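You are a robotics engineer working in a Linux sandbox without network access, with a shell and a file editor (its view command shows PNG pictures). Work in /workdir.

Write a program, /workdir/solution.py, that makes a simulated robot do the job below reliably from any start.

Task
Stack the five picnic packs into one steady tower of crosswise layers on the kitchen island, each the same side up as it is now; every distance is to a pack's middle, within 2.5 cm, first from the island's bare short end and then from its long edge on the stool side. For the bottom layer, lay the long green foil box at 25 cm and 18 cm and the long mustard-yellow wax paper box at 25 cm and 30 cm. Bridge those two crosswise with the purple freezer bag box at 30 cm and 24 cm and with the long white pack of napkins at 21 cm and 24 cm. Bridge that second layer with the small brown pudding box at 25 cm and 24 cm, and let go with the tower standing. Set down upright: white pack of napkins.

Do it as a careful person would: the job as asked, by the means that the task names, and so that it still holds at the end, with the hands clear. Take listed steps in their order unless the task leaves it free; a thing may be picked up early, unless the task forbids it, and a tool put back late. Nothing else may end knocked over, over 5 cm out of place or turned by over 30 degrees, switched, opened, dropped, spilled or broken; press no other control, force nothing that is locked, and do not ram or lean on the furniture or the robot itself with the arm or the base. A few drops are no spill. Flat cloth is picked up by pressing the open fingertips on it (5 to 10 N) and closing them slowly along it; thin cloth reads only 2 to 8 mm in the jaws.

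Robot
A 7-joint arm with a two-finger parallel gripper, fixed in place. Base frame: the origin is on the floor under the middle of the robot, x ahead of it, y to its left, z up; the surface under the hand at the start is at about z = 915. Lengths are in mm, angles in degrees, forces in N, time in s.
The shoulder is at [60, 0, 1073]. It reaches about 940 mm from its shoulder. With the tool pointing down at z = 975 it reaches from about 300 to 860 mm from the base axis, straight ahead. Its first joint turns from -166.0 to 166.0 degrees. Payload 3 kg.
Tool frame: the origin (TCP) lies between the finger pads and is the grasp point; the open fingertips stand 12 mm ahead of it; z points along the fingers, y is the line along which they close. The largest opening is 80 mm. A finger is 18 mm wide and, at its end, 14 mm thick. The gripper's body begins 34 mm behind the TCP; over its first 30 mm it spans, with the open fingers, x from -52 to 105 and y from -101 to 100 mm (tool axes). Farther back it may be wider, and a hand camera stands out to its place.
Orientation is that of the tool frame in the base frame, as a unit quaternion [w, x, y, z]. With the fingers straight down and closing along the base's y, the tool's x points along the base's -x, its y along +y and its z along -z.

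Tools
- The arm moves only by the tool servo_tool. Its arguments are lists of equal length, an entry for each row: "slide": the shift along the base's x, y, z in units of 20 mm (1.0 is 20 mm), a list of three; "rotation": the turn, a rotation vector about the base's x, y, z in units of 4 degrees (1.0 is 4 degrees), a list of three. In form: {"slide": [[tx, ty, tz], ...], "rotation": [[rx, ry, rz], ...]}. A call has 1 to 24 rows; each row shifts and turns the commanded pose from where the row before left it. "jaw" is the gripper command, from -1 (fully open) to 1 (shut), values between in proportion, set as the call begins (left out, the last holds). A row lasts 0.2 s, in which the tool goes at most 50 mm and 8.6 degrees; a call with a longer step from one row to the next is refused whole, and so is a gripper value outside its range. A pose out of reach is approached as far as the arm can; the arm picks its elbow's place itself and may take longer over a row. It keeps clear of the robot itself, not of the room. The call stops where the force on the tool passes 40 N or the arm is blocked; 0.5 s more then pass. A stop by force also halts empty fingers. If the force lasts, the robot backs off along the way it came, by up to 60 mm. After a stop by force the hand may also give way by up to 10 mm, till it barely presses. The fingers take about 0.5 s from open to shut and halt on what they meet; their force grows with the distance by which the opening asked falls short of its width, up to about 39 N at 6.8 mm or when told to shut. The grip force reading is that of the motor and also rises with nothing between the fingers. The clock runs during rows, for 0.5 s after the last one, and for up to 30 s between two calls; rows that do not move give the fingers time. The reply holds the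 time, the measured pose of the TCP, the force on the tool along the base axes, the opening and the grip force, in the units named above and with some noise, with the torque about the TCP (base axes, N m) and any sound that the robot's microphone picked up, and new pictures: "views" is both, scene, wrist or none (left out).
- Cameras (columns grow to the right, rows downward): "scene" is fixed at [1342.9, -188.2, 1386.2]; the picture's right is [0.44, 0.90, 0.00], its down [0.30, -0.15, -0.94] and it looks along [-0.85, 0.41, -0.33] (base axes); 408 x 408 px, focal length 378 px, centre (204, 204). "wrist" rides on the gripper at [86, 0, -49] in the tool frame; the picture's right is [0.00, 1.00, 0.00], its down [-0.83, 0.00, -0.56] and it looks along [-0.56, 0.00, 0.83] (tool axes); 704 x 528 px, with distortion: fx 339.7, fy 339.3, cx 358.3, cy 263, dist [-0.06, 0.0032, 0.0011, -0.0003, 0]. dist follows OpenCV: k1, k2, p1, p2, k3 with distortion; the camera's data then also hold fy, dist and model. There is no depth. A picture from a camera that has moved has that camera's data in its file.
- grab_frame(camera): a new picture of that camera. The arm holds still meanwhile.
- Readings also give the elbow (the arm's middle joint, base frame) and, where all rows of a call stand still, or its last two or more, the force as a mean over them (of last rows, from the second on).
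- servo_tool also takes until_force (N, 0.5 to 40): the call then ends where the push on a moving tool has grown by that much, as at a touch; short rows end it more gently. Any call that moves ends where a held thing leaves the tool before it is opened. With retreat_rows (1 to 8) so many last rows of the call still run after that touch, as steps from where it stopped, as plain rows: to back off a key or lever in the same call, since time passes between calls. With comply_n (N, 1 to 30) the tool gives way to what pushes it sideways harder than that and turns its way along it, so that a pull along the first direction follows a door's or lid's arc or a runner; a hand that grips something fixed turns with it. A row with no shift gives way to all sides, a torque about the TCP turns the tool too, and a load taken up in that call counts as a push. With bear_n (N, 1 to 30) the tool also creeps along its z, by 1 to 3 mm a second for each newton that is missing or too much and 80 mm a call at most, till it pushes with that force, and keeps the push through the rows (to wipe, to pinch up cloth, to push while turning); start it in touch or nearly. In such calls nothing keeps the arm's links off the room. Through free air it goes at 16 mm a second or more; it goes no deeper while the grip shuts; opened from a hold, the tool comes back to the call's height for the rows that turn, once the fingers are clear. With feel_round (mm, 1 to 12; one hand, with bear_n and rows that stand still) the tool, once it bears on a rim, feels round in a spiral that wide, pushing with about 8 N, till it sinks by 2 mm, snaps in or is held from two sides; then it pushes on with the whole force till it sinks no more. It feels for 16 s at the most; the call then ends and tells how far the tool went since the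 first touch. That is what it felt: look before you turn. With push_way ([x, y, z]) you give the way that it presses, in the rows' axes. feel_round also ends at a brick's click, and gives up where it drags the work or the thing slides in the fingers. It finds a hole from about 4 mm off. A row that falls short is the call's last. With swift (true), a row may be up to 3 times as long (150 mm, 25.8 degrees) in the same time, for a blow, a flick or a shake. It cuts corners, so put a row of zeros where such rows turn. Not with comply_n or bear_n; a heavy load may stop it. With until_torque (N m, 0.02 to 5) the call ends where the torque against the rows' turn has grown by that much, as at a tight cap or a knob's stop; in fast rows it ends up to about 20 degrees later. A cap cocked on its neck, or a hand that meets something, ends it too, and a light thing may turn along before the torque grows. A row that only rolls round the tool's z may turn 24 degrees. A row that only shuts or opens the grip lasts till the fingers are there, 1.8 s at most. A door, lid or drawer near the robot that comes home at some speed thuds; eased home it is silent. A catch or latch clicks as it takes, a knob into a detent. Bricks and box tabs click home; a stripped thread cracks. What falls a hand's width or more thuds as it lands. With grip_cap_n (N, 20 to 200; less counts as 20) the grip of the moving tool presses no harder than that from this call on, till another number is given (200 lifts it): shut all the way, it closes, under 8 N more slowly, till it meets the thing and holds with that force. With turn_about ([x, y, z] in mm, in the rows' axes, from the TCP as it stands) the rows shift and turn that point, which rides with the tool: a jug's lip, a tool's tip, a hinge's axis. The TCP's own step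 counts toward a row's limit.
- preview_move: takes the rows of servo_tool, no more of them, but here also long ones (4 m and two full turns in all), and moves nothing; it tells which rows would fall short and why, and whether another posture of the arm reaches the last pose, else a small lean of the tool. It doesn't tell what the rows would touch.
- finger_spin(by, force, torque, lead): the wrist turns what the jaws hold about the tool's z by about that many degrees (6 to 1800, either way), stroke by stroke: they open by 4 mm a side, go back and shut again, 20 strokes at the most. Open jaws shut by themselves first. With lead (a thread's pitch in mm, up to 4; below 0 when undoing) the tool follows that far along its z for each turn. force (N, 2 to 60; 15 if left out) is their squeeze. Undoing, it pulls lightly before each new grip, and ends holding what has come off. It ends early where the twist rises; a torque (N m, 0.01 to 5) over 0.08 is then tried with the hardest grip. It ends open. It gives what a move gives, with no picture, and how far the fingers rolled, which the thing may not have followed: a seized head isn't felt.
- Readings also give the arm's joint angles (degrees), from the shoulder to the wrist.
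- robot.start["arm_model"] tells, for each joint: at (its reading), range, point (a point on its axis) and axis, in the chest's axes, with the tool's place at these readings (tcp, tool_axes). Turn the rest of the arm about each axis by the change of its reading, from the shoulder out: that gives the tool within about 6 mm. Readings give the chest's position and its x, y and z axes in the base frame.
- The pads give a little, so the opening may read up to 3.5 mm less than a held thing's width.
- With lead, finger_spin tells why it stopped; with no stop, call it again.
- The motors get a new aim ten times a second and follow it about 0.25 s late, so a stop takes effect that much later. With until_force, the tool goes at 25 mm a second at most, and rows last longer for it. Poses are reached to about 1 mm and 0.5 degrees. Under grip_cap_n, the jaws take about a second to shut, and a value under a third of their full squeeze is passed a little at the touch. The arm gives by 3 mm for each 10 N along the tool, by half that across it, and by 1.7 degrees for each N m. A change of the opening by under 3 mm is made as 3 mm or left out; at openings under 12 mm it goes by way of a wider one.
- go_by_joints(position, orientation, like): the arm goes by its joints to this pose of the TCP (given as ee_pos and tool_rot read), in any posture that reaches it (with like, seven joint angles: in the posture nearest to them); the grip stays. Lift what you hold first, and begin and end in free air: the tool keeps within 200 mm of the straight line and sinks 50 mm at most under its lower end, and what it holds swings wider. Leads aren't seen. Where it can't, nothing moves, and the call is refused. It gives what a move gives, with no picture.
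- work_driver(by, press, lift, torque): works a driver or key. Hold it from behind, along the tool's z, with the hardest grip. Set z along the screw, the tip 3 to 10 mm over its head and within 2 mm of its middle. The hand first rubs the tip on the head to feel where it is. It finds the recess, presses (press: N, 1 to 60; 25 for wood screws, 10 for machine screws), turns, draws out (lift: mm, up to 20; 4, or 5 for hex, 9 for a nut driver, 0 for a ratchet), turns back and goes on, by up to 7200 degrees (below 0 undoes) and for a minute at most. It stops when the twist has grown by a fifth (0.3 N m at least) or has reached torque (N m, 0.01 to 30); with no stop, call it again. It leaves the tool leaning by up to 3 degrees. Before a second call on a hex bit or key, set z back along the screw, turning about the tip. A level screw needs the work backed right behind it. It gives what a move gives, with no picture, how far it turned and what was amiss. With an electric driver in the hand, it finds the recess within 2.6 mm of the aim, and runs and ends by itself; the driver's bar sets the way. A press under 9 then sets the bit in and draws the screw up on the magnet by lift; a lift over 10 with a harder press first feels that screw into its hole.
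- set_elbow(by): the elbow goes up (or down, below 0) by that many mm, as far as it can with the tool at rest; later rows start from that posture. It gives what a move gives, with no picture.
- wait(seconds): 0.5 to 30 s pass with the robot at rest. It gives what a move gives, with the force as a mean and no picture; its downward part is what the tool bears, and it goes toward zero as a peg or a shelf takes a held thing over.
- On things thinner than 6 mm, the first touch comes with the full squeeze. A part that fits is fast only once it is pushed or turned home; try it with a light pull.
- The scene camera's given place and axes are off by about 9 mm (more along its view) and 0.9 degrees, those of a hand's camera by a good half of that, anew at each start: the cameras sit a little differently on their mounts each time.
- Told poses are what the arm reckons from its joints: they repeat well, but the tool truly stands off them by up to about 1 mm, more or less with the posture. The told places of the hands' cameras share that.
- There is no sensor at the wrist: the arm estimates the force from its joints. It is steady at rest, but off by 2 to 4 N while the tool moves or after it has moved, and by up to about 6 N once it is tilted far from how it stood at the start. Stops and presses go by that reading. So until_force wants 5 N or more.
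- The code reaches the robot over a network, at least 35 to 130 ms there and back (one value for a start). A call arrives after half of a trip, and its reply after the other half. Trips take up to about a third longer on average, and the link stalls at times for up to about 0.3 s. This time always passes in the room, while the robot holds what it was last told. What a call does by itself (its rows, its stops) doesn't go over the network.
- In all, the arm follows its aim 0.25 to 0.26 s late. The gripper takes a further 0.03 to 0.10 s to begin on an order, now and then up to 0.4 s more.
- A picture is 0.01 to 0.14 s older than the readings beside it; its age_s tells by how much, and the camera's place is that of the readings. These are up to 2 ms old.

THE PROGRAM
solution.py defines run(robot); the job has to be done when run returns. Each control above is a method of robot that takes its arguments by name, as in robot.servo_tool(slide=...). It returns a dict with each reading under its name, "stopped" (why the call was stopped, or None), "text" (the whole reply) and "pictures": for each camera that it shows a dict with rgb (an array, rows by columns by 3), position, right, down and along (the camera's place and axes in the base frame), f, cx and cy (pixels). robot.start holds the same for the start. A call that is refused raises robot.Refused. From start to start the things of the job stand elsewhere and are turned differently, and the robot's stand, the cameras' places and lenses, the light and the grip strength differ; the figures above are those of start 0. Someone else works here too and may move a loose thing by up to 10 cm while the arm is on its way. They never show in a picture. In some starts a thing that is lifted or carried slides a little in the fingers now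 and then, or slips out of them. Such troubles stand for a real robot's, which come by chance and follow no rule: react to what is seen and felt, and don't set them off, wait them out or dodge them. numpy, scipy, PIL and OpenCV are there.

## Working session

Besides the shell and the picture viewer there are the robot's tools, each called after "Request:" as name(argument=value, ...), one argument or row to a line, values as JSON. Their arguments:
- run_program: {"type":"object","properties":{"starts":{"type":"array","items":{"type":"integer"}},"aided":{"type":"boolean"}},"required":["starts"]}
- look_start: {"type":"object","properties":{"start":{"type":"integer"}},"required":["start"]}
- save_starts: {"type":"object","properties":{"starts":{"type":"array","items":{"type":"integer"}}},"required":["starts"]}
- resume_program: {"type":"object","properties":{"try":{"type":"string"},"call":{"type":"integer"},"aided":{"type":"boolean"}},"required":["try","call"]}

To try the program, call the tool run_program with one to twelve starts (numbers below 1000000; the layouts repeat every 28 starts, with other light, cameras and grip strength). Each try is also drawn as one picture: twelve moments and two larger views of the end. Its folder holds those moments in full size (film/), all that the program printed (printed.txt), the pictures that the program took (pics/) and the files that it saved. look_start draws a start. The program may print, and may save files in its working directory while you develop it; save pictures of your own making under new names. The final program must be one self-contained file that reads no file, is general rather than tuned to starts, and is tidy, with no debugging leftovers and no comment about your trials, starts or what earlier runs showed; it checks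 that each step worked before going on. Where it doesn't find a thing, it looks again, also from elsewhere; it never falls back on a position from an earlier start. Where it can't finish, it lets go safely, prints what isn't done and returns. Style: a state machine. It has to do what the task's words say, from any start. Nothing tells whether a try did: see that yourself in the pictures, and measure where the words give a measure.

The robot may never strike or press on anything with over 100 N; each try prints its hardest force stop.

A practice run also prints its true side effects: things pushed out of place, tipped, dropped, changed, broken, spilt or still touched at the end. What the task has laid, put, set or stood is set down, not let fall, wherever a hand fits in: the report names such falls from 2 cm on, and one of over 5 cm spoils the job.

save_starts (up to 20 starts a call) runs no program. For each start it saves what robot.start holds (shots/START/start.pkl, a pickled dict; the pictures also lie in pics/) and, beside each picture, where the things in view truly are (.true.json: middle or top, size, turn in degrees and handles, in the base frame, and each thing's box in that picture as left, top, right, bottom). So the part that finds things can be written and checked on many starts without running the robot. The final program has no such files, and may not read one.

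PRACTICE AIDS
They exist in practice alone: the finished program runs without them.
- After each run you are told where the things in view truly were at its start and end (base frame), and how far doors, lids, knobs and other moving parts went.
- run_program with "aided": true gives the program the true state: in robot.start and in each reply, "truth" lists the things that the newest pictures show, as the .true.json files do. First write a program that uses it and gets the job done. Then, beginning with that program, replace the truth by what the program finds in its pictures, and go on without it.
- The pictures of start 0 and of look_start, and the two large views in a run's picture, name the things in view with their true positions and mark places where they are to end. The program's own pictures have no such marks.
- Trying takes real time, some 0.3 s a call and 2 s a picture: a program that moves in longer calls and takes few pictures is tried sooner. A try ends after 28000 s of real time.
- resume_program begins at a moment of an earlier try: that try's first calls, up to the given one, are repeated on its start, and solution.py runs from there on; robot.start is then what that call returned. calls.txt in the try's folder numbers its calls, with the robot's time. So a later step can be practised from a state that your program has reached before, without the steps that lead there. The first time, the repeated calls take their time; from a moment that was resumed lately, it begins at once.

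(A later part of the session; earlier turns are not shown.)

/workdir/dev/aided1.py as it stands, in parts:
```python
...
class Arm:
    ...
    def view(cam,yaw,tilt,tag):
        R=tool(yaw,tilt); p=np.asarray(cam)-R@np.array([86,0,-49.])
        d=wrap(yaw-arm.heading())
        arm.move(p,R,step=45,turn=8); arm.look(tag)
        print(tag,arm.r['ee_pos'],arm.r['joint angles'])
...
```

Request:
run_program(
  starts=[58,59,60,61,63,64,65,67,68,69,70,72],
  aided=true,
)

```text
start 58: the program ran to its end; ended at 21 s after 12 calls; force stops 0; side effects: none; picture: runs/009_start58/film.png
truly, at the start (base frame, mm): aluminum foil box middle [473.0, 439.0, 940.0], turned -135.0 degrees; island end top [537.0, 184.0, 915.0], turned -135.0 degrees; wax paper box middle [629.0, 375.0, 937.0], turned -135.0 degrees; freezer bags box middle [714.0, 163.0, 952.0], turned -45.0 degrees; pack of napkins middle [551.0, -185.0, 952.0], turned -135.0 degrees; pudding box middle [592.0, 86.0, 951.0], turned -45.0 degrees
truly, at the end (base frame, mm): aluminum foil box middle [473.0, 439.0, 940.0], turned -135.0 degrees; island end top [537.0, 184.0, 915.0], turned -135.0 degrees; wax paper box middle [629.0, 375.0, 937.0], turned -135.0 degrees; freezer bags box middle [714.0, 163.0, 952.0], turned -45.0 degrees; pack of napkins middle [551.0, -185.0, 952.0], turned -135.0 degrees; pudding box middle [592.0, 86.0, 951.0], turned -45.0 degrees; bread roll middle [723.0, -270.0, 962.0]; coupon book middle [693.0, -290.0, 937.0], turned -151.0 degrees; lid middle [898.0, -106.0, 1158.0], turned -135.0 degrees

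start 59: the program ran to its end; ended at 18 s after 12 calls; force stops 0; side effects: none; picture: runs/009_start59/film.png
truly, at the start (base frame, mm): aluminum foil box middle [508.0, 542.0, 940.0], turned -135.0 degrees; island end top [608.0, 255.0, 915.0], turned -135.0 degrees; wax paper box middle [700.0, 445.0, 937.0], turned -135.0 degrees; freezer bags box middle [813.0, 205.0, 952.0], turned -45.0 degrees; pack of napkins middle [640.0, -50.0, 952.0], turned -135.0 degrees; pudding box middle [708.0, 165.0, 951.0], turned -45.0 degrees
truly, at the end (base frame, mm): aluminum foil box middle [508.0, 542.0, 940.0], turned -135.0 degrees; island end top [608.0, 255.0, 915.0], turned -135.0 degrees; wax paper box middle [700.0, 445.0, 937.0], turned -135.0 degrees; freezer bags box middle [813.0, 205.0, 952.0], turned -45.0 degrees; pack of napkins middle [640.0, -50.0, 952.0], turned -135.0 degrees; pudding box middle [708.0, 165.0, 951.0], turned -45.0 degrees

start 60: the program ran to its end; ended at 21 s after 12 calls; force stops 0; side effects: none; picture: runs/009_start60/film.png
truly, at the start (base frame, mm): aluminum foil box middle [573.0, 502.0, 940.0], turned -135.0 degrees; island end top [573.0, 219.0, 915.0], turned -135.0 degrees; wax paper box middle [700.0, 382.0, 937.0], turned -135.0 degrees; freezer bags box middle [800.0, 186.0, 952.0], turned -45.0 degrees; pack of napkins middle [672.0, 1.0, 952.0], turned -135.0 degrees; pudding box middle [649.0, 89.0, 951.0], turned -45.0 degrees
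truly, at the end (base frame, mm): aluminum foil box middle [573.0, 502.0, 940.0], turned -135.0 degrees; island end top [573.0, 219.0, 915.0], turned -135.0 degrees; wax paper box middle [700.0, 382.0, 937.0], turned -135.0 degrees; freezer bags box middle [800.0, 186.0, 952.0], turned -45.0 degrees; pack of napkins middle [672.0, 1.0, 952.0], turned -135.0 degrees; pudding box middle [649.0, 89.0, 951.0], turned -45.0 degrees; bread roll middle [758.0, -235.0, 962.0]; coupon book middle [728.0, -255.0, 937.0], turned -151.0 degrees

start 61: the program ran to its end; ended at 21 s after 12 calls; force stops 0; side effects: none; picture: runs/009_start61/film.png
truly, at the start (base frame, mm): aluminum foil box middle [573.0, 502.0, 940.0], turned -135.0 degrees; island end top [573.0, 219.0, 915.0], turned -135.0 degrees; wax paper box middle [727.0, 373.0, 937.0], turned -135.0 degrees; freezer bags box middle [819.0, 194.0, 952.0], turned -45.0 degrees; pack of napkins middle [590.0, -107.0, 952.0], turned -135.0 degrees; pudding box middle [686.0, 143.0, 951.0], turned -45.0 degrees
truly, at the end (base frame, mm): aluminum foil box middle [573.0, 502.0, 940.0], turned -135.0 degrees; island end top [573.0, 219.0, 915.0], turned -135.0 degrees; wax paper box middle [727.0, 373.0, 937.0], turned -135.0 degrees; freezer bags box middle [819.0, 194.0, 952.0], turned -45.0 degrees; pack of napkins middle [590.0, -107.0, 952.0], turned -135.0 degrees; pudding box middle [686.0, 143.0, 951.0], turned -45.0 degrees; bread roll middle [758.0, -235.0, 962.0]; coupon book middle [728.0, -255.0, 937.0], turned -151.0 degrees

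start 63: the program ran to its end; ended at 18 s after 12 calls; force stops 0; side effects: none; picture: runs/009_start63/film.png
truly, at the start (base frame, mm): aluminum foil box middle [511.0, 458.0, 940.0], turned -135.0 degrees; island end top [573.0, 219.0, 915.0], turned -135.0 degrees; wax paper box middle [706.0, 390.0, 937.0], turned -135.0 degrees; freezer bags box middle [737.0, 190.0, 952.0], turned -45.0 degrees; pack of napkins middle [609.0, 2.0, 952.0], turned -135.0 degrees; pudding box middle [585.0, 106.0, 951.0], turned -45.0 degrees
truly, at the end (base frame, mm): aluminum foil box middle [511.0, 458.0, 940.0], turned -135.0 degrees; island end top [573.0, 219.0, 915.0], turned -135.0 degrees; wax paper box middle [706.0, 390.0, 937.0], turned -135.0 degrees; freezer bags box middle [737.0, 190.0, 952.0], turned -45.0 degrees; pack of napkins middle [609.0, 2.0, 952.0], turned -135.0 degrees; pudding box middle [585.0, 106.0, 951.0], turned -45.0 degrees; bread roll middle [758.0, -235.0, 962.0]; coupon book middle [728.0, -254.0, 937.0], turned -151.0 degrees

start 64: the program ran to its end; ended at 20 s after 12 calls; force stops 0; side effects: none; picture: runs/009_start64/film.png
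truly, at the start (base frame, mm): aluminum foil box middle [539.0, 399.0, 940.0], turned -135.0 degrees; island end top [537.0, 184.0, 915.0], turned -135.0 degrees; wax paper box middle [655.0, 377.0, 937.0], turned -135.0 degrees; freezer bags box middle [709.0, 174.0, 952.0], turned -45.0 degrees; pack of napkins middle [558.0, -134.0, 952.0], turned -135.0 degrees; pudding box middle [613.0, 156.0, 951.0], turned -45.0 degrees
truly, at the end (base frame, mm): aluminum foil box middle [539.0, 399.0, 940.0], turned -135.0 degrees; island end top [537.0, 184.0, 915.0], turned -135.0 degrees; wax paper box middle [655.0, 377.0, 937.0], turned -135.0 degrees; freezer bags box middle [709.0, 174.0, 952.0], turned -45.0 degrees; pack of napkins middle [558.0, -134.0, 952.0], turned -135.0 degrees; pudding box middle [613.0, 156.0, 951.0], turned -45.0 degrees; bread roll middle [723.0, -270.0, 962.0]; coupon book middle [693.0, -290.0, 937.0], turned -151.0 degrees; lid middle [898.0, -106.0, 1158.0], turned -135.0 degrees; crossword book middle [718.0, -272.0, 921.0], turned -147.0 degrees

start 65: the program ran to its end; ended at 20 s after 12 calls; force stops 0; side effects: none; picture: runs/009_start65/film.png
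truly, at the start (base frame, mm): aluminum foil box middle [562.0, 484.0, 940.0], turned -135.0 degrees; island end top [573.0, 290.0, 915.0], turned -135.0 degrees; wax paper box middle [695.0, 456.0, 937.0], turned -135.0 degrees; freezer bags box middle [735.0, 257.0, 952.0], turned -45.0 degrees; pack of napkins middle [583.0, 3.0, 952.0], turned -135.0 degrees; pudding box middle [646.0, 206.0, 951.0], turned -45.0 degrees
truly, at the end (base frame, mm): aluminum foil box middle [562.0, 484.0, 940.0], turned -135.0 degrees; island end top [573.0, 290.0, 915.0], turned -135.0 degrees; wax paper box middle [695.0, 456.0, 937.0], turned -135.0 degrees; freezer bags box middle [735.0, 257.0, 952.0], turned -45.0 degrees; pack of napkins middle [583.0, 3.0, 952.0], turned -135.0 degrees; pudding box middle [646.0, 206.0, 951.0], turned -45.0 degrees; bread roll middle [758.0, -164.0, 962.0]; coupon book middle [728.0, -184.0, 937.0], turned -151.0 degrees; crossword book middle [753.0, -166.0, 921.0], turned -147.0 degrees

start 67: the program ran to its end; ended at 19 s after 12 calls; force stops 0; side effects: none; picture: runs/009_start67/film.png
truly, at the start (base frame, mm): aluminum foil box middle [559.0, 426.0, 940.0], turned -135.0 degrees; island end top [573.0, 219.0, 915.0], turned -135.0 degrees; wax paper box middle [665.0, 410.0, 937.0], turned -135.0 degrees; freezer bags box middle [748.0, 173.0, 952.0], turned -45.0 degrees; pack of napkins middle [540.0, -106.0, 952.0], turned -135.0 degrees; pudding box middle [669.0, 123.0, 951.0], turned -45.0 degrees
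truly, at the end (base frame, mm): aluminum foil box middle [559.0, 426.0, 940.0], turned -135.0 degrees; island end top [573.0, 219.0, 915.0], turned -135.0 degrees; wax paper box middle [665.0, 410.0, 937.0], turned -135.0 degrees; freezer bags box middle [748.0, 173.0, 952.0], turned -45.0 degrees; pack of napkins middle [540.0, -106.0, 952.0], turned -135.0 degrees; pudding box middle [669.0, 123.0, 951.0], turned -45.0 degrees; bread roll middle [758.0, -235.0, 962.0]; coupon book middle [728.0, -255.0, 937.0], turned -151.0 degrees

start 68: the program ran to its end; ended at 19 s after 12 calls; force stops 0; side effects: none; picture: runs/009_start68/film.png
truly, at the start (base frame, mm): aluminum foil box middle [49.0, 694.0, 940.0], turned -90.0 degrees; island end top [250.0, 560.0, 915.0], turned -90.0 degrees; wax paper box middle [180.0, 760.0, 937.0], turned -90.0 degrees; freezer bags box middle [446.0, 668.0, 952.0], turned 0.0 degrees; pack of napkins middle [441.0, 485.0, 952.0], turned -90.0 degrees; pudding box middle [334.0, 568.0, 951.0], turned 0.0 degrees; lid middle [710.0, 610.0, 1158.0], turned -90.0 degrees
truly, at the end (base frame, mm): aluminum foil box middle [49.0, 694.0, 940.0], turned -90.0 degrees; island end top [250.0, 560.0, 915.0], turned -90.0 degrees; wax paper box middle [180.0, 760.0, 937.0], turned -90.0 degrees; freezer bags box middle [446.0, 668.0, 952.0], turned 0.0 degrees; pack of napkins middle [441.0, 485.0, 952.0], turned -90.0 degrees; pudding box middle [334.0, 568.0, 951.0], turned 0.0 degrees; bread roll middle [702.0, 370.0, 962.0]; coupon book middle [695.0, 335.0, 937.0], turned -106.0 degrees

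start 69: the program ran to its end; ended at 19 s after 12 calls; force stops 0; side effects: none; picture: runs/009_start69/film.png
truly, at the start (base frame, mm): aluminum foil box middle [118.0, 646.0, 940.0], turned -90.0 degrees; island end top [250.0, 510.0, 915.0], turned -90.0 degrees; wax paper box middle [230.0, 728.0, 937.0], turned -90.0 degrees; freezer bags box middle [415.0, 630.0, 952.0], turned 0.0 degrees; pack of napkins middle [437.0, 403.0, 952.0], turned -90.0 degrees; pudding box middle [318.0, 536.0, 951.0], turned 0.0 degrees
truly, at the end (base frame, mm): aluminum foil box middle [118.0, 646.0, 940.0], turned -90.0 degrees; island end top [250.0, 510.0, 915.0], turned -90.0 degrees; wax paper box middle [230.0, 728.0, 937.0], turned -90.0 degrees; freezer bags box middle [415.0, 630.0, 952.0], turned 0.0 degrees; pack of napkins middle [437.0, 403.0, 952.0], turned -90.0 degrees; pudding box middle [318.0, 536.0, 951.0], turned 0.0 degrees; bread roll middle [702.0, 320.0, 962.0]; coupon book middle [695.0, 285.0, 937.0], turned -106.0 degrees; crossword book middle [700.0, 315.0, 921.0], turned -102.0 degrees

start 70: the program ran to its end; ended at 20 s after 12 calls; force stops 0; side effects: none; picture: runs/009_start70/film.png
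truly, at the start (base frame, mm): aluminum foil box middle [509.0, 414.0, 940.0], turned -135.0 degrees; island end top [537.0, 184.0, 915.0], turned -135.0 degrees; wax paper box middle [694.0, 330.0, 937.0], turned -135.0 degrees; freezer bags box middle [713.0, 127.0, 952.0], turned -45.0 degrees; pack of napkins middle [540.0, -160.0, 952.0], turned -135.0 degrees; pudding box middle [594.0, 130.0, 951.0], turned -45.0 degrees
truly, at the end (base frame, mm): aluminum foil box middle [509.0, 414.0, 940.0], turned -135.0 degrees; island end top [537.0, 184.0, 915.0], turned -135.0 degrees; wax paper box middle [694.0, 330.0, 937.0], turned -135.0 degrees; freezer bags box middle [713.0, 127.0, 952.0], turned -45.0 degrees; pack of napkins middle [540.0, -160.0, 952.0], turned -135.0 degrees; pudding box middle [594.0, 130.0, 951.0], turned -45.0 degrees; bread roll middle [723.0, -270.0, 962.0]; coupon book middle [693.0, -290.0, 937.0], turned -151.0 degrees; crossword book middle [718.0, -272.0, 921.0], turned -147.0 degrees

start 72: the program ran to its end; ended at 19 s after 12 calls; force stops 0; side effects: none; picture: runs/009_start72/film.png
truly, at the start (base frame, mm): aluminum foil box middle [545.0, 524.0, 940.0], turned -135.0 degrees; island end top [608.0, 255.0, 915.0], turned -135.0 degrees; wax paper box middle [744.0, 412.0, 937.0], turned -135.0 degrees; freezer bags box middle [793.0, 197.0, 952.0], turned -45.0 degrees; pack of napkins middle [636.0, -27.0, 952.0], turned -135.0 degrees; pudding box middle [725.0, 161.0, 951.0], turned -45.0 degrees
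truly, at the end (base frame, mm): aluminum foil box middle [545.0, 524.0, 940.0], turned -135.0 degrees; island end top [608.0, 255.0, 915.0], turned -135.0 degrees; wax paper box middle [744.0, 412.0, 937.0], turned -135.0 degrees; freezer bags box middle [793.0, 197.0, 952.0], turned -45.0 degrees; pack of napkins middle [636.0, -27.0, 952.0], turned -135.0 degrees; pudding box middle [725.0, 161.0, 951.0], turned -45.0 degrees
```

```bash
cd /workdir; mkdir -p src; cat > src/a_geometry.py <<'E'
"""Stack the five picnic packs into a tower of crosswise layers on the kitchen island.

The hand camera is calibrated on the grain of the counter, which also shows where the
island ends. Each pack is found by its colour and measured by fitting its outline. A state
machine then takes one pack at a time: look, grip, carry, set down by touch, look again.
Lengths are in mm, angles in degrees, forces in N; places are in the base frame.
"""
import itertools
from dataclasses import dataclass, replace

import cv2
import numpy as np
from scipy.optimize import least_squares
from scipy.spatial.transform import Rotation

UP = np.array([0.0, 0.0, 1.0])
COUNTER_HEIGHT = 915.0
CAMERA_IN_TOOL = np.array([86.0, 0.0, -49.0])
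FULL_OPENING = 80.0


@dataclass(frozen=True)
class Pack:
    name: str
    size: tuple          # length, width, height as it stands
    goal: tuple          # from the short end, from the stool side
    layer: int
    squeeze: float       # a grip force that holds it without denting it
    colour: tuple        # log(red/green), log(blue/green), log brightness, against the counter
    spread: tuple        # how far each of the three strays


FOIL = Pack("foil box", (310, 50, 50), (250, 180), 0, 16, (0, 0, 0), (1, 1, 1))
WAX = Pack("wax paper box", (310, 45, 45), (250, 300), 0, 16, (0, 0, 0), (1, 1, 1))
FREEZER = Pack("freezer bag box", (210, 55, 75), (300, 240), 1, 16, (0, 0, 0), (1, 1, 1))
NAPKINS = Pack("pack of napkins", (250, 36, 75), (210, 240), 1, 12, (0, 0, 0), (1, 1, 1))
PUDDING = Pack("pudding box", (85, 30, 72), (250, 240), 2, 11, (0, 0, 0), (1, 1, 1))
PACKS = (FOIL, WAX, FREEZER, NAPKINS, PUDDING)


# ---------------------------------------------------------------- geometry

def turn(axis, angle):
    return Rotation.from_rotvec(np.multiply(axis, angle), degrees=True).as_matrix()


def way(angle):
    """The level unit vector at this angle from the base's x."""
    return np.array([np.cos(np.radians(angle)), np.sin(np.radians(angle)), 0.0])


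def bearing(vector):
    return float(np.degrees(np.arctan2(vector[1], vector[0])))


def wrap(angle, period=360.0):
    return (angle + period / 2) % period - period / 2


def angle_between(axes, other):
    return float(np.degrees(Rotation.from_matrix(axes.T @ other).magnitude()))


def tool_axes(heading, tilt=0.0):
    """Fingers down, camera looking toward the heading; tilt swings the fingers that way."""
    return turn(UP, heading) @ turn((0, 1, 0), 180.0 - tilt)


CORNER_SIGNS = np.array(list(itertools.product((-1.0, 1.0), repeat=3)))


class Box:
    """A cuboid; the columns of axes lie along its three sizes."""

    def __init__(self, size, centre, axes=np.eye(3)):
        self.size = np.array(size, float)
        self.half = self.size / 2
        self.centre = np.array(centre, float)
        self.axes = axes

    @property
    def corners(self):
        return self.centre + (CORNER_SIGNS * self.half) @ self.axes.T

    @property
    def top(self):
        return self.centre[2] + np.abs(self.axes[2]) @ self.half

    @property
    def bottom(self):
        return 2 * self.centre[2] - self.top

    @property
    def vertical(self):
        """Which of its axes is nearest to the vertical."""
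        return int(np.argmax(np.abs(self.axes[2])))

    @property
    def level_axes(self):
        """Its two other axes, the longer first."""
        return sorted((i for i in range(3) if i != self.vertical), key=lambda i: -self.size[i])

    @property
    def yaw(self):
        return bearing(self.axes[:, self.level_axes[0]])

    @property
    def upright(self):
        return self.axes[2, 2] > 0.9

    def moved(self, shift=0.0, rotation=np.eye(3)):
        return Box(self.size, self.centre + shift, rotation @ self.axes)

    def grown(self, margin):
        return Box(self.size + 2 * np.asarray(margin), self.centre, self.axes)

    def carried(self, position, axes):
        """This box, given in a frame that stands at position with these axes."""
        return Box(self.size, position + axes @ self.centre, axes @ self.axes)

    def seen_from(self, position, axes):
        return Box(self.size, axes.T @ (self.centre - position), axes.T @ self.axes)

    def gap(self, other):
        """The clear distance to another box, at least; below zero where they overlap."""
        normals = np.hstack([self.axes, other.axes]).T
        reach = np.abs(normals @ self.axes) @ self.half + np.abs(normals @ other.axes) @ other.half
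        return float(np.max(np.abs(normals @ (other.centre - self.centre)) - reach))

    def hides(self, eye, points):
        """For each point, whether this box stands between it and the eye."""
        start = (eye - self.centre) @ self.axes
        run = (points - eye) @ self.axes + 1e-9
        low, high = (-self.half - start) / run, (self.half - start) / run
        enter, leave = np.minimum(low, high).max(-1), np.maximum(low, high).min(-1)
        return (enter < leave) & (leave > 0) & (enter < 1)


def block(x, y, z):
    spans = np.sort([x, y, z], axis=1)
    return Box(spans[:, 1] - spans[:, 0], spans.mean(1))


def finger_parts(opening, back=-34.0):
    """The fingers as boxes in the tool frame."""
    inner = opening / 2
    return [part for side in (1, -1) for part in (
        block((-9, 9), (side * inner, side * (inner + 14)), (back, 12)),
        block((-11, 11), (side * inner, side * (inner + 21)), (back, -4)),
        block((-11, 11), (side * inner, side * (inner + 28)), (back, -16)))]


def hand_parts(opening):
    """Fingers, palm, camera and plug as boxes in the tool frame, drawn out toward the wrist."""
    return finger_parts(opening) + [
        block((-26, 26), (-102, 102), (-200, -34)),
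        block((-34, 34), (-102, 102), (-200, -52)),
        block((0, 107), (-20, 20), (-200, -39)),
        block((-54, 0), (-24, 24), (-200, -38)),
        block((-70, 70), (-102, 102), (-200, -95))]


@dataclass
class Island:
    """The counter: its corner at the short end and the stool side, and the way it runs."""
    corner: np.ndarray
    heading: float

    def point(self, from_end, from_side, height=0.0):
        return (self.corner + from_end * way(self.heading)
                + from_side * way(self.heading - 90) + height * UP)

    def measure(self, points):
        """Distances from the short end and from the stool side."""
        return (points - self.corner) @ np.column_stack([way(self.heading), way(self.heading - 90)])

E
cat > src/b_camera.py <<'E'

# ---------------------------------------------------------------- pictures

class View:
    """A picture with the place of its camera; mount corrects the place that is told."""

    def __init__(self, picture):
        self.rgb = np.asarray(picture["rgb"])
        self.told_position = np.array(picture["position"], float)
        told = np.column_stack([picture["right"], picture["down"], picture["along"]])
        self.told_axes = Rotation.from_matrix(told).as_matrix()
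        self.focal = np.array([picture["f"], picture.get("fy", picture["f"])])
        self.middle = np.array([picture["cx"], picture["cy"]])
        self.distortion = np.array(picture.get("dist", np.zeros(5)), float)
        self.clear = np.ones(self.rgb.shape[:2], np.float32)
        self.position, self.axes = self.told_position, self.told_axes

    def mounted(self, mount):
        return (self.told_position + self.told_axes @ mount[3:6],
                self.told_axes @ turn(mount[:3], 1.0))

    def correct(self, mount):
        self.position, self.axes = self.mounted(mount)

    def project(self, points):
        """Pixels of points; those behind the camera or far to its side fall off the picture."""
        local = (points - self.position) @ self.axes
        depth = np.maximum(local[..., 2], 1e-3)
        x, y = local[..., 0] / depth, local[..., 1] / depth
        shrink = np.minimum(1.0, 2.2 / np.maximum(np.hypot(x, y), 1e-9))
        x, y = x * shrink, y * shrink
        k1, k2, p1, p2, k3 = self.distortion
        r2 = x * x + y * y
        radial = 1 + r2 * (k1 + r2 * (k2 + r2 * k3))
        bent = np.stack([x * radial + 2 * p1 * x * y + p2 * (r2 + 2 * x * x),
                         y * radial + 2 * p2 * x * y + p1 * (r2 + 2 * y * y)], -1)
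        return bent * self.focal + self.middle

    def outline(self, box):
        return cv2.convexHull(np.round(self.project(box.corners)).astype(np.int32))

    def blank_fingers(self, position, axes, opening):
        for part in finger_parts(opening, back=-44.0):
            cv2.fillConvexPoly(self.clear, self.outline(part.grown(4).carried(position, axes)), 0)
        self.clear[-18:] = 0
        self.clear[:3] = self.clear[:, :3] = self.clear[:, -3:] = 0


def sample(image, pixels):
    """Values of an image at pixels (an array of any shape, then column and row)."""
    flat = np.asarray(pixels, np.float32).reshape(-1, 2)
    rows = np.resize(flat, (len(flat) // 1024 + 1, 1024, 2))
    values = cv2.remap(image, rows, None, cv2.INTER_LINEAR, borderMode=cv2.BORDER_CONSTANT)
    values = values.reshape(-1, *image.shape[2:])[:len(flat)]
    return values.reshape(*np.shape(pixels)[:-1], *image.shape[2:])


def level_grid(centre, reach, step):
    """A square of level points round centre; columns run along x, rows along y."""
    ticks = np.arange(-reach, reach + step / 2, step)
    x, y = np.meshgrid(ticks, ticks)
    return np.stack([x, y, np.zeros_like(x)], -1) + centre


def blur(image, sigma):
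    return cv2.GaussianBlur(image, (0, 0), sigma)


# ---------------------------------------------------------------- the counter

def grain_map(view, grid):
    """The fine pattern that the view shows on a level grid, and where it shows it."""
    pixels = view.project(grid)
    grey = np.log(view.rgb.astype(np.float32).mean(2) + 10)
    steep = (view.position[2] - grid[..., 2]) > 0.5 * np.linalg.norm(grid - view.position, axis=-1)
    seen = ((sample(view.clear, pixels) > 0.99) & steep).astype(np.float32)
    flat = sample(grey, pixels) * seen
    fine = blur(flat, 0.8) / (blur(seen, 0.8) + 1e-6) - blur(flat, 4) / (blur(seen, 4) + 1e-6)
    return np.tanh(fine / 0.06) * seen, seen > 0


def peak_offset(three):
    curve = three[0] - 2 * three[1] + three[2]
    return 0.5 * (three[0] - three[2]) / curve if curve < 0 else 0.0


def match_grain(views, centre):
    """Spots of the counter as pairs of views see them: (view, other view, place, other place)."""
    step, patch, search = 2.0, 16, 11
    grid = level_grid(centre, 600, step)
    maps = [grain_map(view, grid) for view in views]
    wide = patch + search
    spots = range(wide, len(grid) - wide, 22)
    matches = []
    for (i, (one, one_seen)), (j, (two, two_seen)) in itertools.combinations(enumerate(maps), 2):
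        for row, col in itertools.product(spots, spots):
            small = np.s_[row - patch:row + patch + 1, col - patch:col + patch + 1]
            large = np.s_[row - wide:row + wide + 1, col - wide:col + wide + 1]
            if not (one_seen[small].all() and two_seen[large].all()):
                continue
            likeness = cv2.matchTemplate(two[large], one[small], cv2.TM_CCOEFF_NORMED)
            _, best, _, (x, y) = cv2.minMaxLoc(likeness)
            if best > 0.6 and 0 < min(x, y) and max(x, y) < 2 * search:
                shift = (x - search + peak_offset(likeness[y, x - 1:x + 2]),
                         y - search + peak_offset(likeness[y - 1:y + 2, x]), 0.0)
                matches.append((i, j, grid[row, col], grid[row, col] + step * np.array(shift)))
    return matches


def calibrate(views, centre):
    """The camera's mount error and the counter's height, from the grain in several views."""
    matches = match_grain(views, centre)
    if len(matches) < 40:
        return None
    first, second, here, there = (np.array(column) for column in zip(*matches))
    origins = np.array([view.position for view in views])
    frames = np.array([view.axes for view in views])
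    rays = [np.einsum("nij,ni->nj", frames[k], p - origins[k]) for k, p in ((first, here), (second, there))]
    doubt = np.array([0.5, 0.5, 0.5, 4.0, 4.0, 4.0, 3.0])

    def misfit(unknowns):
        origin, frame = (np.array(column) for column in zip(*(v.mounted(unknowns) for v in views)))
        hits = []
        for k, ray in zip((first, second), rays):
            run = np.einsum("nij,nj->ni", frame[k], ray)
            drop = COUNTER_HEIGHT + unknowns[6] - origin[k, 2]
            hits.append(origin[k, :2] + run[:, :2] * (drop / run[:, 2])[:, None])
        return np.concatenate([(hits[0] - hits[1]).ravel(), unknowns / doubt])

    unknowns = np.zeros(7)
    for loss, scale in (("soft_l1", 1.0), ("cauchy", 0.7)):
        unknowns = least_squares(misfit, unknowns, loss=loss, f_scale=scale, x_scale=doubt).x
    agreeing = np.hypot(*misfit(unknowns)[:-7].reshape(-1, 2).T) < 1.5
    return (unknowns[:6], COUNTER_HEIGHT + unknowns[6]) if agreeing.sum() >= 40 else None

E
cat > dev/lib.py <<'E'
import json,glob,sys,time,os
import numpy as np,cv2
np.set_printoptions(suppress=True,precision=2,linewidth=170)
src=''.join(open(f).read() for f in sorted(glob.glob('/workdir/src/*.py')))
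import types
S=types.ModuleType('S'); sys.modules['S']=S
exec(compile(src,'sol','exec'),S.__dict__)
open('/workdir/dev/cat.py','w').write(src)
globals().update({k:v for k,v in S.__dict__.items() if not k.startswith('__')})
TN=dict(zip(PACKS,['aluminum foil box','wax paper box','freezer bags box','pack of napkins','pudding box']))
def quat(q): return Rotation.from_quat([*q[1:],q[0]]).as_matrix()
def pic(f):
    p=json.load(open(f[:-4]+'.json')); p['rgb']=cv2.imread(f)[:,:,::-1].copy(); return p
def load(run,tags=None):
    L=json.load(open(run+'/log.json')); fs=sorted(glob.glob(run+'/pics/*_wrist.png'))[1:]
    poss=np.array([json.load(open(f[:-4]+'.json'))['position'] for f in fs]); out=[]; k=0
    for e in L:
        while np.abs(poss[k]-e['pos']).max()>1e-3: k+=1
        f=fs[k]; k+=1
        if tags and not any(e['tag'].startswith(t) for t in tags): continue
        v=View(pic(f)); v.blank_fingers(np.array(e['ee']),quat(e['q']),e['width']); v.e=e; v.file=f; out.append(v)
    return out
def tbox(t):
    b=Box(t['size'],t['centre'],turn(UP,t['yaw']))
    if abs(t['centre'][2]-915-t['size'][2]/2)<1: b.centre[2]=915+t['size'][2]/2
    return b
def tisland(T):
    t=T['island end'];h=t['yaw']+180
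    return Island(np.array(t['top'])-370*way(h)-330*way(h-90),h)
RUNS=sorted(r for r in glob.glob('/workdir/runs/*') if os.path.exists(r+'/log.json'))
def centre_of(views):
    c=np.mean([v.position for v in views],0); c=c+120*way(bearing(c)); c[2]=915; return c
E
cat > dev/t_cal.py <<'E'
from lib import *
import pickle
out={}
for r in RUNS:
    vs=load(r,['survey']); t=time.time(); c=centre_of(vs)
    m=match_grain(vs,c)
    a=calibrate(vs,c)
    for v in vs: v.correct(a[0])
    c[2]=a[1]; b=calibrate(vs,c); m2=match_grain(vs,c); res=np.array([np.linalg.norm(x[2]-x[3]) for x in m2])
    h=calibrate([vs[i] for i in (0,2,3,4)],c)
    print(r[-12:],len(m),len(m2),np.median(res).round(2),b[0],round(b[1],1),'|',a[0]-b[0],round(a[1]-b[1],1),'|',h[0]-b[0],round(time.time()-t,1)); out[r]=b
pickle.dump(out,open('/workdir/dev/cal.pkl','wb'))
E
cd dev; python3 t_cal.py
```

```text
s/005_start0 666 681 0.28 [-0.85  0.03  0.23 -2.58  1.76 -6.85] 916.3 | [ 0.01  0.    0.01 -0.07  0.15 -0.36] 0.5 | [ 0.04 -0.01 -0.01  0.19  0.32 -0.56] 2.9
s/006_start1 645 585 0.42 [ 0.14  0.33 -0.03 -1.79 -0.24 19.28] 910.9 | [ 0.01 -0.01  0.01  0.09  0.18 -0.3 ] 0.3 | [ 0.11  0.    0.    0.25  1.12 -1.96] 2.7
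/006_start10 730 695 0.29 [ 0.11 -0.01 -0.1  -2.01 -1.72  6.2 ] 914.9 | [ 0.   -0.    0.   -0.02  0.   -0.01] -0.0 | [ 0.03  0.01 -0.01  0.1   0.22 -0.77] 2.9
/006_start15 635 602 0.56 [-0.01 -0.15 -0.21  8.48  0.71  4.53] 916.3 | [-0.01  0.01  0.   -0.09 -0.06 -0.1 ] 0.1 | [-0.09  0.02  0.01 -0.34 -0.94  0.88] 3.0
/006_start18 704 623 0.4 [ 0.08 -0.27  0.77  1.6  -1.24 11.71] 914.8 | [-0.03 -0.02 -0.    0.22 -0.29 -0.24] 0.4 | [ 0.   -0.01 -0.    0.1   0.25 -0.04] 2.8
/006_start20 630 613 0.38 [-0.22  0.41 -0.05  4.59  3.52  1.76] 915.9 | [ 0.   -0.01 -0.01  0.1  -0.03  0.06] -0.0 | [ 0.12 -0.01 -0.01  0.42  0.97 -1.37] 2.9
s/006_start6 694 728 0.29 [ 0.32 -0.36 -0.65  1.92 -6.21 -2.98] 914.3 | [ 0.01  0.   -0.   -0.01  0.12 -0.09] 0.1 | [ 0.06  0.03 -0.02 -0.06  0.6  -1.09] 3.0
/009_start58 625 663 0.55 [ 0.16 -0.07 -0.38  1.85  2.76 -5.86] 913.5 | [ 0.    0.01 -0.02 -0.    0.11 -0.18] 0.2 | [ 0.05  0.02  0.    0.04  0.42 -1.83] 3.0
/009_start59 693 684 0.29 [-0.02 -0.06  0.24 -1.22 -3.04 -0.4 ] 915.0 | [ 0.    0.    0.   -0.02  0.02  0.3 ] -0.2 | [ 0.04  0.02 -0.02 -0.06  0.41 -0.62] 3.0
/009_start60 664 671 0.27 [ 0.16 -0.03 -0.18  3.74  5.25 -2.52] 916.8 | [-0.02  0.01  0.   -0.06 -0.15 -0.17] 0.2 | [ 0.04  0.01 -0.01  0.06  0.4  -0.93] 3.0
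/009_start61 698 714 0.48 [ 0.14  0.34  0.21  0.25 -1.57 -2.32] 913.4 | [-0.   -0.01  0.    0.15  0.04 -0.47] 0.4 | [ 0.02  0.   -0.03 -0.02  0.45  0.13] 2.9
/009_start63 599 594 0.44 [-0.05  0.15 -0.15 -1.7  -1.64  1.89] 914.5 | [ 0.03  0.   -0.    0.05  0.37 -0.13] 0.1 | [ 0.09 -0.01 -0.03  0.36  0.81 -1.  ] 2.9
/009_start64 614 605 0.34 [-0.45  0.04  0.6   1.87  5.73 -1.18] 915.7 | [-0.02  0.01 -0.   -0.01 -0.19 -0.13] 0.3 | [ 0.01  0.02 -0.01 -0.13  0.14  0.17] 3.0
/009_start65 644 696 0.4 [ 0.17 -0.23 -0.28 -0.28  2.34 -6.64] 912.8 | [-0.01  0.   -0.   -0.03 -0.12  0.18] -0.2 | [ 0.05  0.03 -0.02 -0.1   0.53 -0.8 ] 3.1
/009_start67 608 709 0.35 [ 0.37 -0.47 -0.4  -1.94 -4.01 -8.19] 914.5 | [ 0.01  0.02  0.01 -0.16  0.15 -0.4 ] 0.5 | [ 0.04  0.04 -0.02 -0.21  0.48 -0.41] 3.2
/009_start68 664 644 0.28 [ 0.71  0.37 -0.19 -0.28  4.25  6.25] 915.7 | [-0.01 -0.    0.    0.02 -0.06  0.08] -0.2 | [ 0.09 -0.01 -0.01  0.3   0.83 -1.18] 2.9
/009_start69 618 623 0.33 [-0.3  -0.12  0.43 -3.39 -1.39 -2.08] 916.7 | [-0.01 -0.   -0.    0.01 -0.05 -0.03] 0.0 | [ 0.02  0.02 -0.01 -0.06  0.28  0.31] 3.0
/009_start70 672 669 0.31 [ 0.85  0.48 -0.58  2.29 -0.7   1.04] 914.3 | [-0.    0.01 -0.   -0.05 -0.03 -0.05] 0.1 | [ 0.01  0.01 -0.    0.01  0.08 -0.47] 3.0
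/009_start72 664 641 0.38 [ 0.12  0.27 -0.2  -0.34  2.75  2.35] 914.4 | [-0.01  0.   -0.   -0.03 -0.04  0.21] -0.2 | [ 0.07  0.02 -0.03  0.07  0.55 -0.94] 2.8
```

```bash
cd /workdir && ls && ls src dev runs && cat src/a_geometry.py
```

```text
dev
pics
runs
shots
solution.py
src
start0
dev:
aided1.py
cal.pkl
cat.py
lib.py
m.png
mont.py
s0.png
sheet.py
short.sh
t_cal.py
tab.py
tab2.py
w0.png
w1.png

runs:
002_start1
004_start0
005_start0
006_start1
006_start10
006_start15
006_start18
006_start20
006_start6
007_start43
007_start48
008_start2
008_start20
008_start3
008_start43
008_start5
008_start7
009_start58
009_start59
009_start60
009_start61
009_start63
009_start64
009_start65
009_start67
009_start68
009_start69
009_start70
009_start72

src:
a_geometry.py
b_camera.py
"""Stack the five picnic packs into a tower of crosswise layers on the kitchen island.

The hand camera is calibrated on the grain of the counter, which also shows where the
island ends. Each pack is found by its colour and measured by fitting its outline. A state
machine then takes one pack at a time: look, grip, carry, set down by touch, look again.
Lengths are in mm, angles in degrees, forces in N; places are in the base frame.
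"""
import itertools
from dataclasses import dataclass, replace

import cv2
import numpy as np
from scipy.optimize import least_squares
from scipy.spatial.transform import Rotation

UP = np.array([0.0, 0.0, 1.0])
COUNTER_HEIGHT = 915.0
CAMERA_IN_TOOL = np.array([86.0, 0.0, -49.0])
FULL_OPENING = 80.0


@dataclass(frozen=True)
class Pack:
    name: str
    size: tuple          # length, width, height as it stands
    goal: tuple          # from the short end, from the stool side
    layer: int
    squeeze: float       # a grip force that holds it without denting it
    colour: tuple        # log(red/green), log(blue/green), log brightness, against the counter
    spread: tuple        # how far each of the three strays


FOIL = Pack("foil box", (310, 50, 50), (250, 180), 0, 16, (0, 0, 0), (1, 1, 1))
WAX = Pack("wax paper box", (310, 45, 45), (250, 300), 0, 16, (0, 0, 0), (1, 1, 1))
FREEZER = Pack("freezer bag box", (210, 55, 75), (300, 240), 1, 16, (0, 0, 0), (1, 1, 1))
NAPKINS = Pack("pack of napkins", (250, 36, 75), (210, 240), 1, 12, (0, 0, 0), (1, 1, 1))
PUDDING = Pack("pudding box", (85, 30, 72), (250, 240), 2, 11, (0, 0, 0), (1, 1, 1))
PACKS = (FOIL, WAX, FREEZER, NAPKINS, PUDDING)


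# ---------------------------------------------------------------- geometry

def turn(axis, angle):
    return Rotation.from_rotvec(np.multiply(axis, angle), degrees=True).as_matrix()


def way(angle):
    """The level unit vector at this angle from the base's x."""
    return np.array([np.cos(np.radians(angle)), np.sin(np.radians(angle)), 0.0])


def bearing(vector):
    return float(np.degrees(np.arctan2(vector[1], vector[0])))


def wrap(angle, period=360.0):
    return (angle + period / 2) % period - period / 2


def angle_between(axes, other):
    return float(np.degrees(Rotation.from_matrix(axes.T @ other).magnitude()))


def tool_axes(heading, tilt=0.0):
    """Fingers down, camera looking toward the heading; tilt swings the fingers that way."""
    return turn(UP, heading) @ turn((0, 1, 0), 180.0 - tilt)


CORNER_SIGNS = np.array(list(itertools.product((-1.0, 1.0), repeat=3)))


class Box:
    """A cuboid; the columns of axes lie along its three sizes."""

    def __init__(self, size, centre, axes=np.eye(3)):
        self.size = np.array(size, float)
        self.half = self.size / 2
        self.centre = np.array(centre, float)
        self.axes = axes

    @property
    def corners(self):
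        return self.centre + (CORNER_SIGNS * self.half) @ self.axes.T

    @property
    def top(self):
        return self.centre[2] + np.abs(self.axes[2]) @ self.half

    @property
    def bottom(self):
        return 2 * self.centre[2] - self.top

    @property
    def vertical(self):
        """Which of its axes is nearest to the vertical."""
        return int(np.argmax(np.abs(self.axes[2])))

    @property
    def level_axes(self):
        """Its two other axes, the longer first."""
        return sorted((i for i in range(3) if i != self.vertical), key=lambda i: -self.size[i])

    @property
    def yaw(self):
        return bearing(self.axes[:, self.level_axes[0]])

    @property
    def upright(self):
        return self.axes[2, 2] > 0.9

    def moved(self, shift=0.0, rotation=np.eye(3)):
        return Box(self.size, self.centre + shift, rotation @ self.axes)

    def grown(self, margin):
        return Box(self.size + 2 * np.asarray(margin), self.centre, self.axes)

    def carried(self, position, axes):
        """This box, given in a frame that stands at position with these axes."""
        return Box(self.size, position + axes @ self.centre, axes @ self.axes)

    def seen_from(self, position, axes):
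        return Box(self.size, axes.T @ (self.centre - position), axes.T @ self.axes)

    def gap(self, other):
        """The clear distance to another box, at least; below zero where they overlap."""
        normals = np.hstack([self.axes, other.axes]).T
        reach = np.abs(normals @ self.axes) @ self.half + np.abs(normals @ other.axes) @ other.half
        return float(np.max(np.abs(normals @ (other.centre - self.centre)) - reach))

    def hides(self, eye, points):
        """For each point, whether this box stands between it and the eye."""
        start = (eye - self.centre) @ self.axes
        run = (points - eye) @ self.axes + 1e-9
        low, high = (-self.half - start) / run, (self.half - start) / run
        enter, leave = np.minimum(low, high).max(-1), np.maximum(low, high).min(-1)
        return (enter < leave) & (leave > 0) & (enter < 1)


def block(x, y, z):
    spans = np.sort([x, y, z], axis=1)
    return Box(spans[:, 1] - spans[:, 0], spans.mean(1))


def finger_parts(opening, back=-34.0):
    """The fingers as boxes in the tool frame."""
    inner = opening / 2
    return [part for side in (1, -1) for part in (
        block((-9, 9), (side * inner, side * (inner + 14)), (back, 12)),
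        block((-11, 11), (side * inner, side * (inner + 21)), (back, -4)),
        block((-11, 11), (side * inner, side * (inner + 28)), (back, -16)))]


def hand_parts(opening):
    """Fingers, palm, camera and plug as boxes in the tool frame, drawn out toward the wrist."""
    return finger_parts(opening) + [
        block((-26, 26), (-102, 102), (-200, -34)),
        block((-34, 34), (-102, 102), (-200, -52)),
        block((0, 107), (-20, 20), (-200, -39)),
        block((-54, 0), (-24, 24), (-200, -38)),
        block((-70, 70), (-102, 102), (-200, -95))]


@dataclass
class Island:
    """The counter: its corner at the short end and the stool side, and the way it runs."""
    corner: np.ndarray
    heading: float

    def point(self, from_end, from_side, height=0.0):
        return (self.corner + from_end * way(self.heading)
                + from_side * way(self.heading - 90) + height * UP)

    def measure(self, points):
        """Distances from the short end and from the stool side."""
        return (points - self.corner) @ np.column_stack([way(self.heading), way(self.heading - 90)])
```

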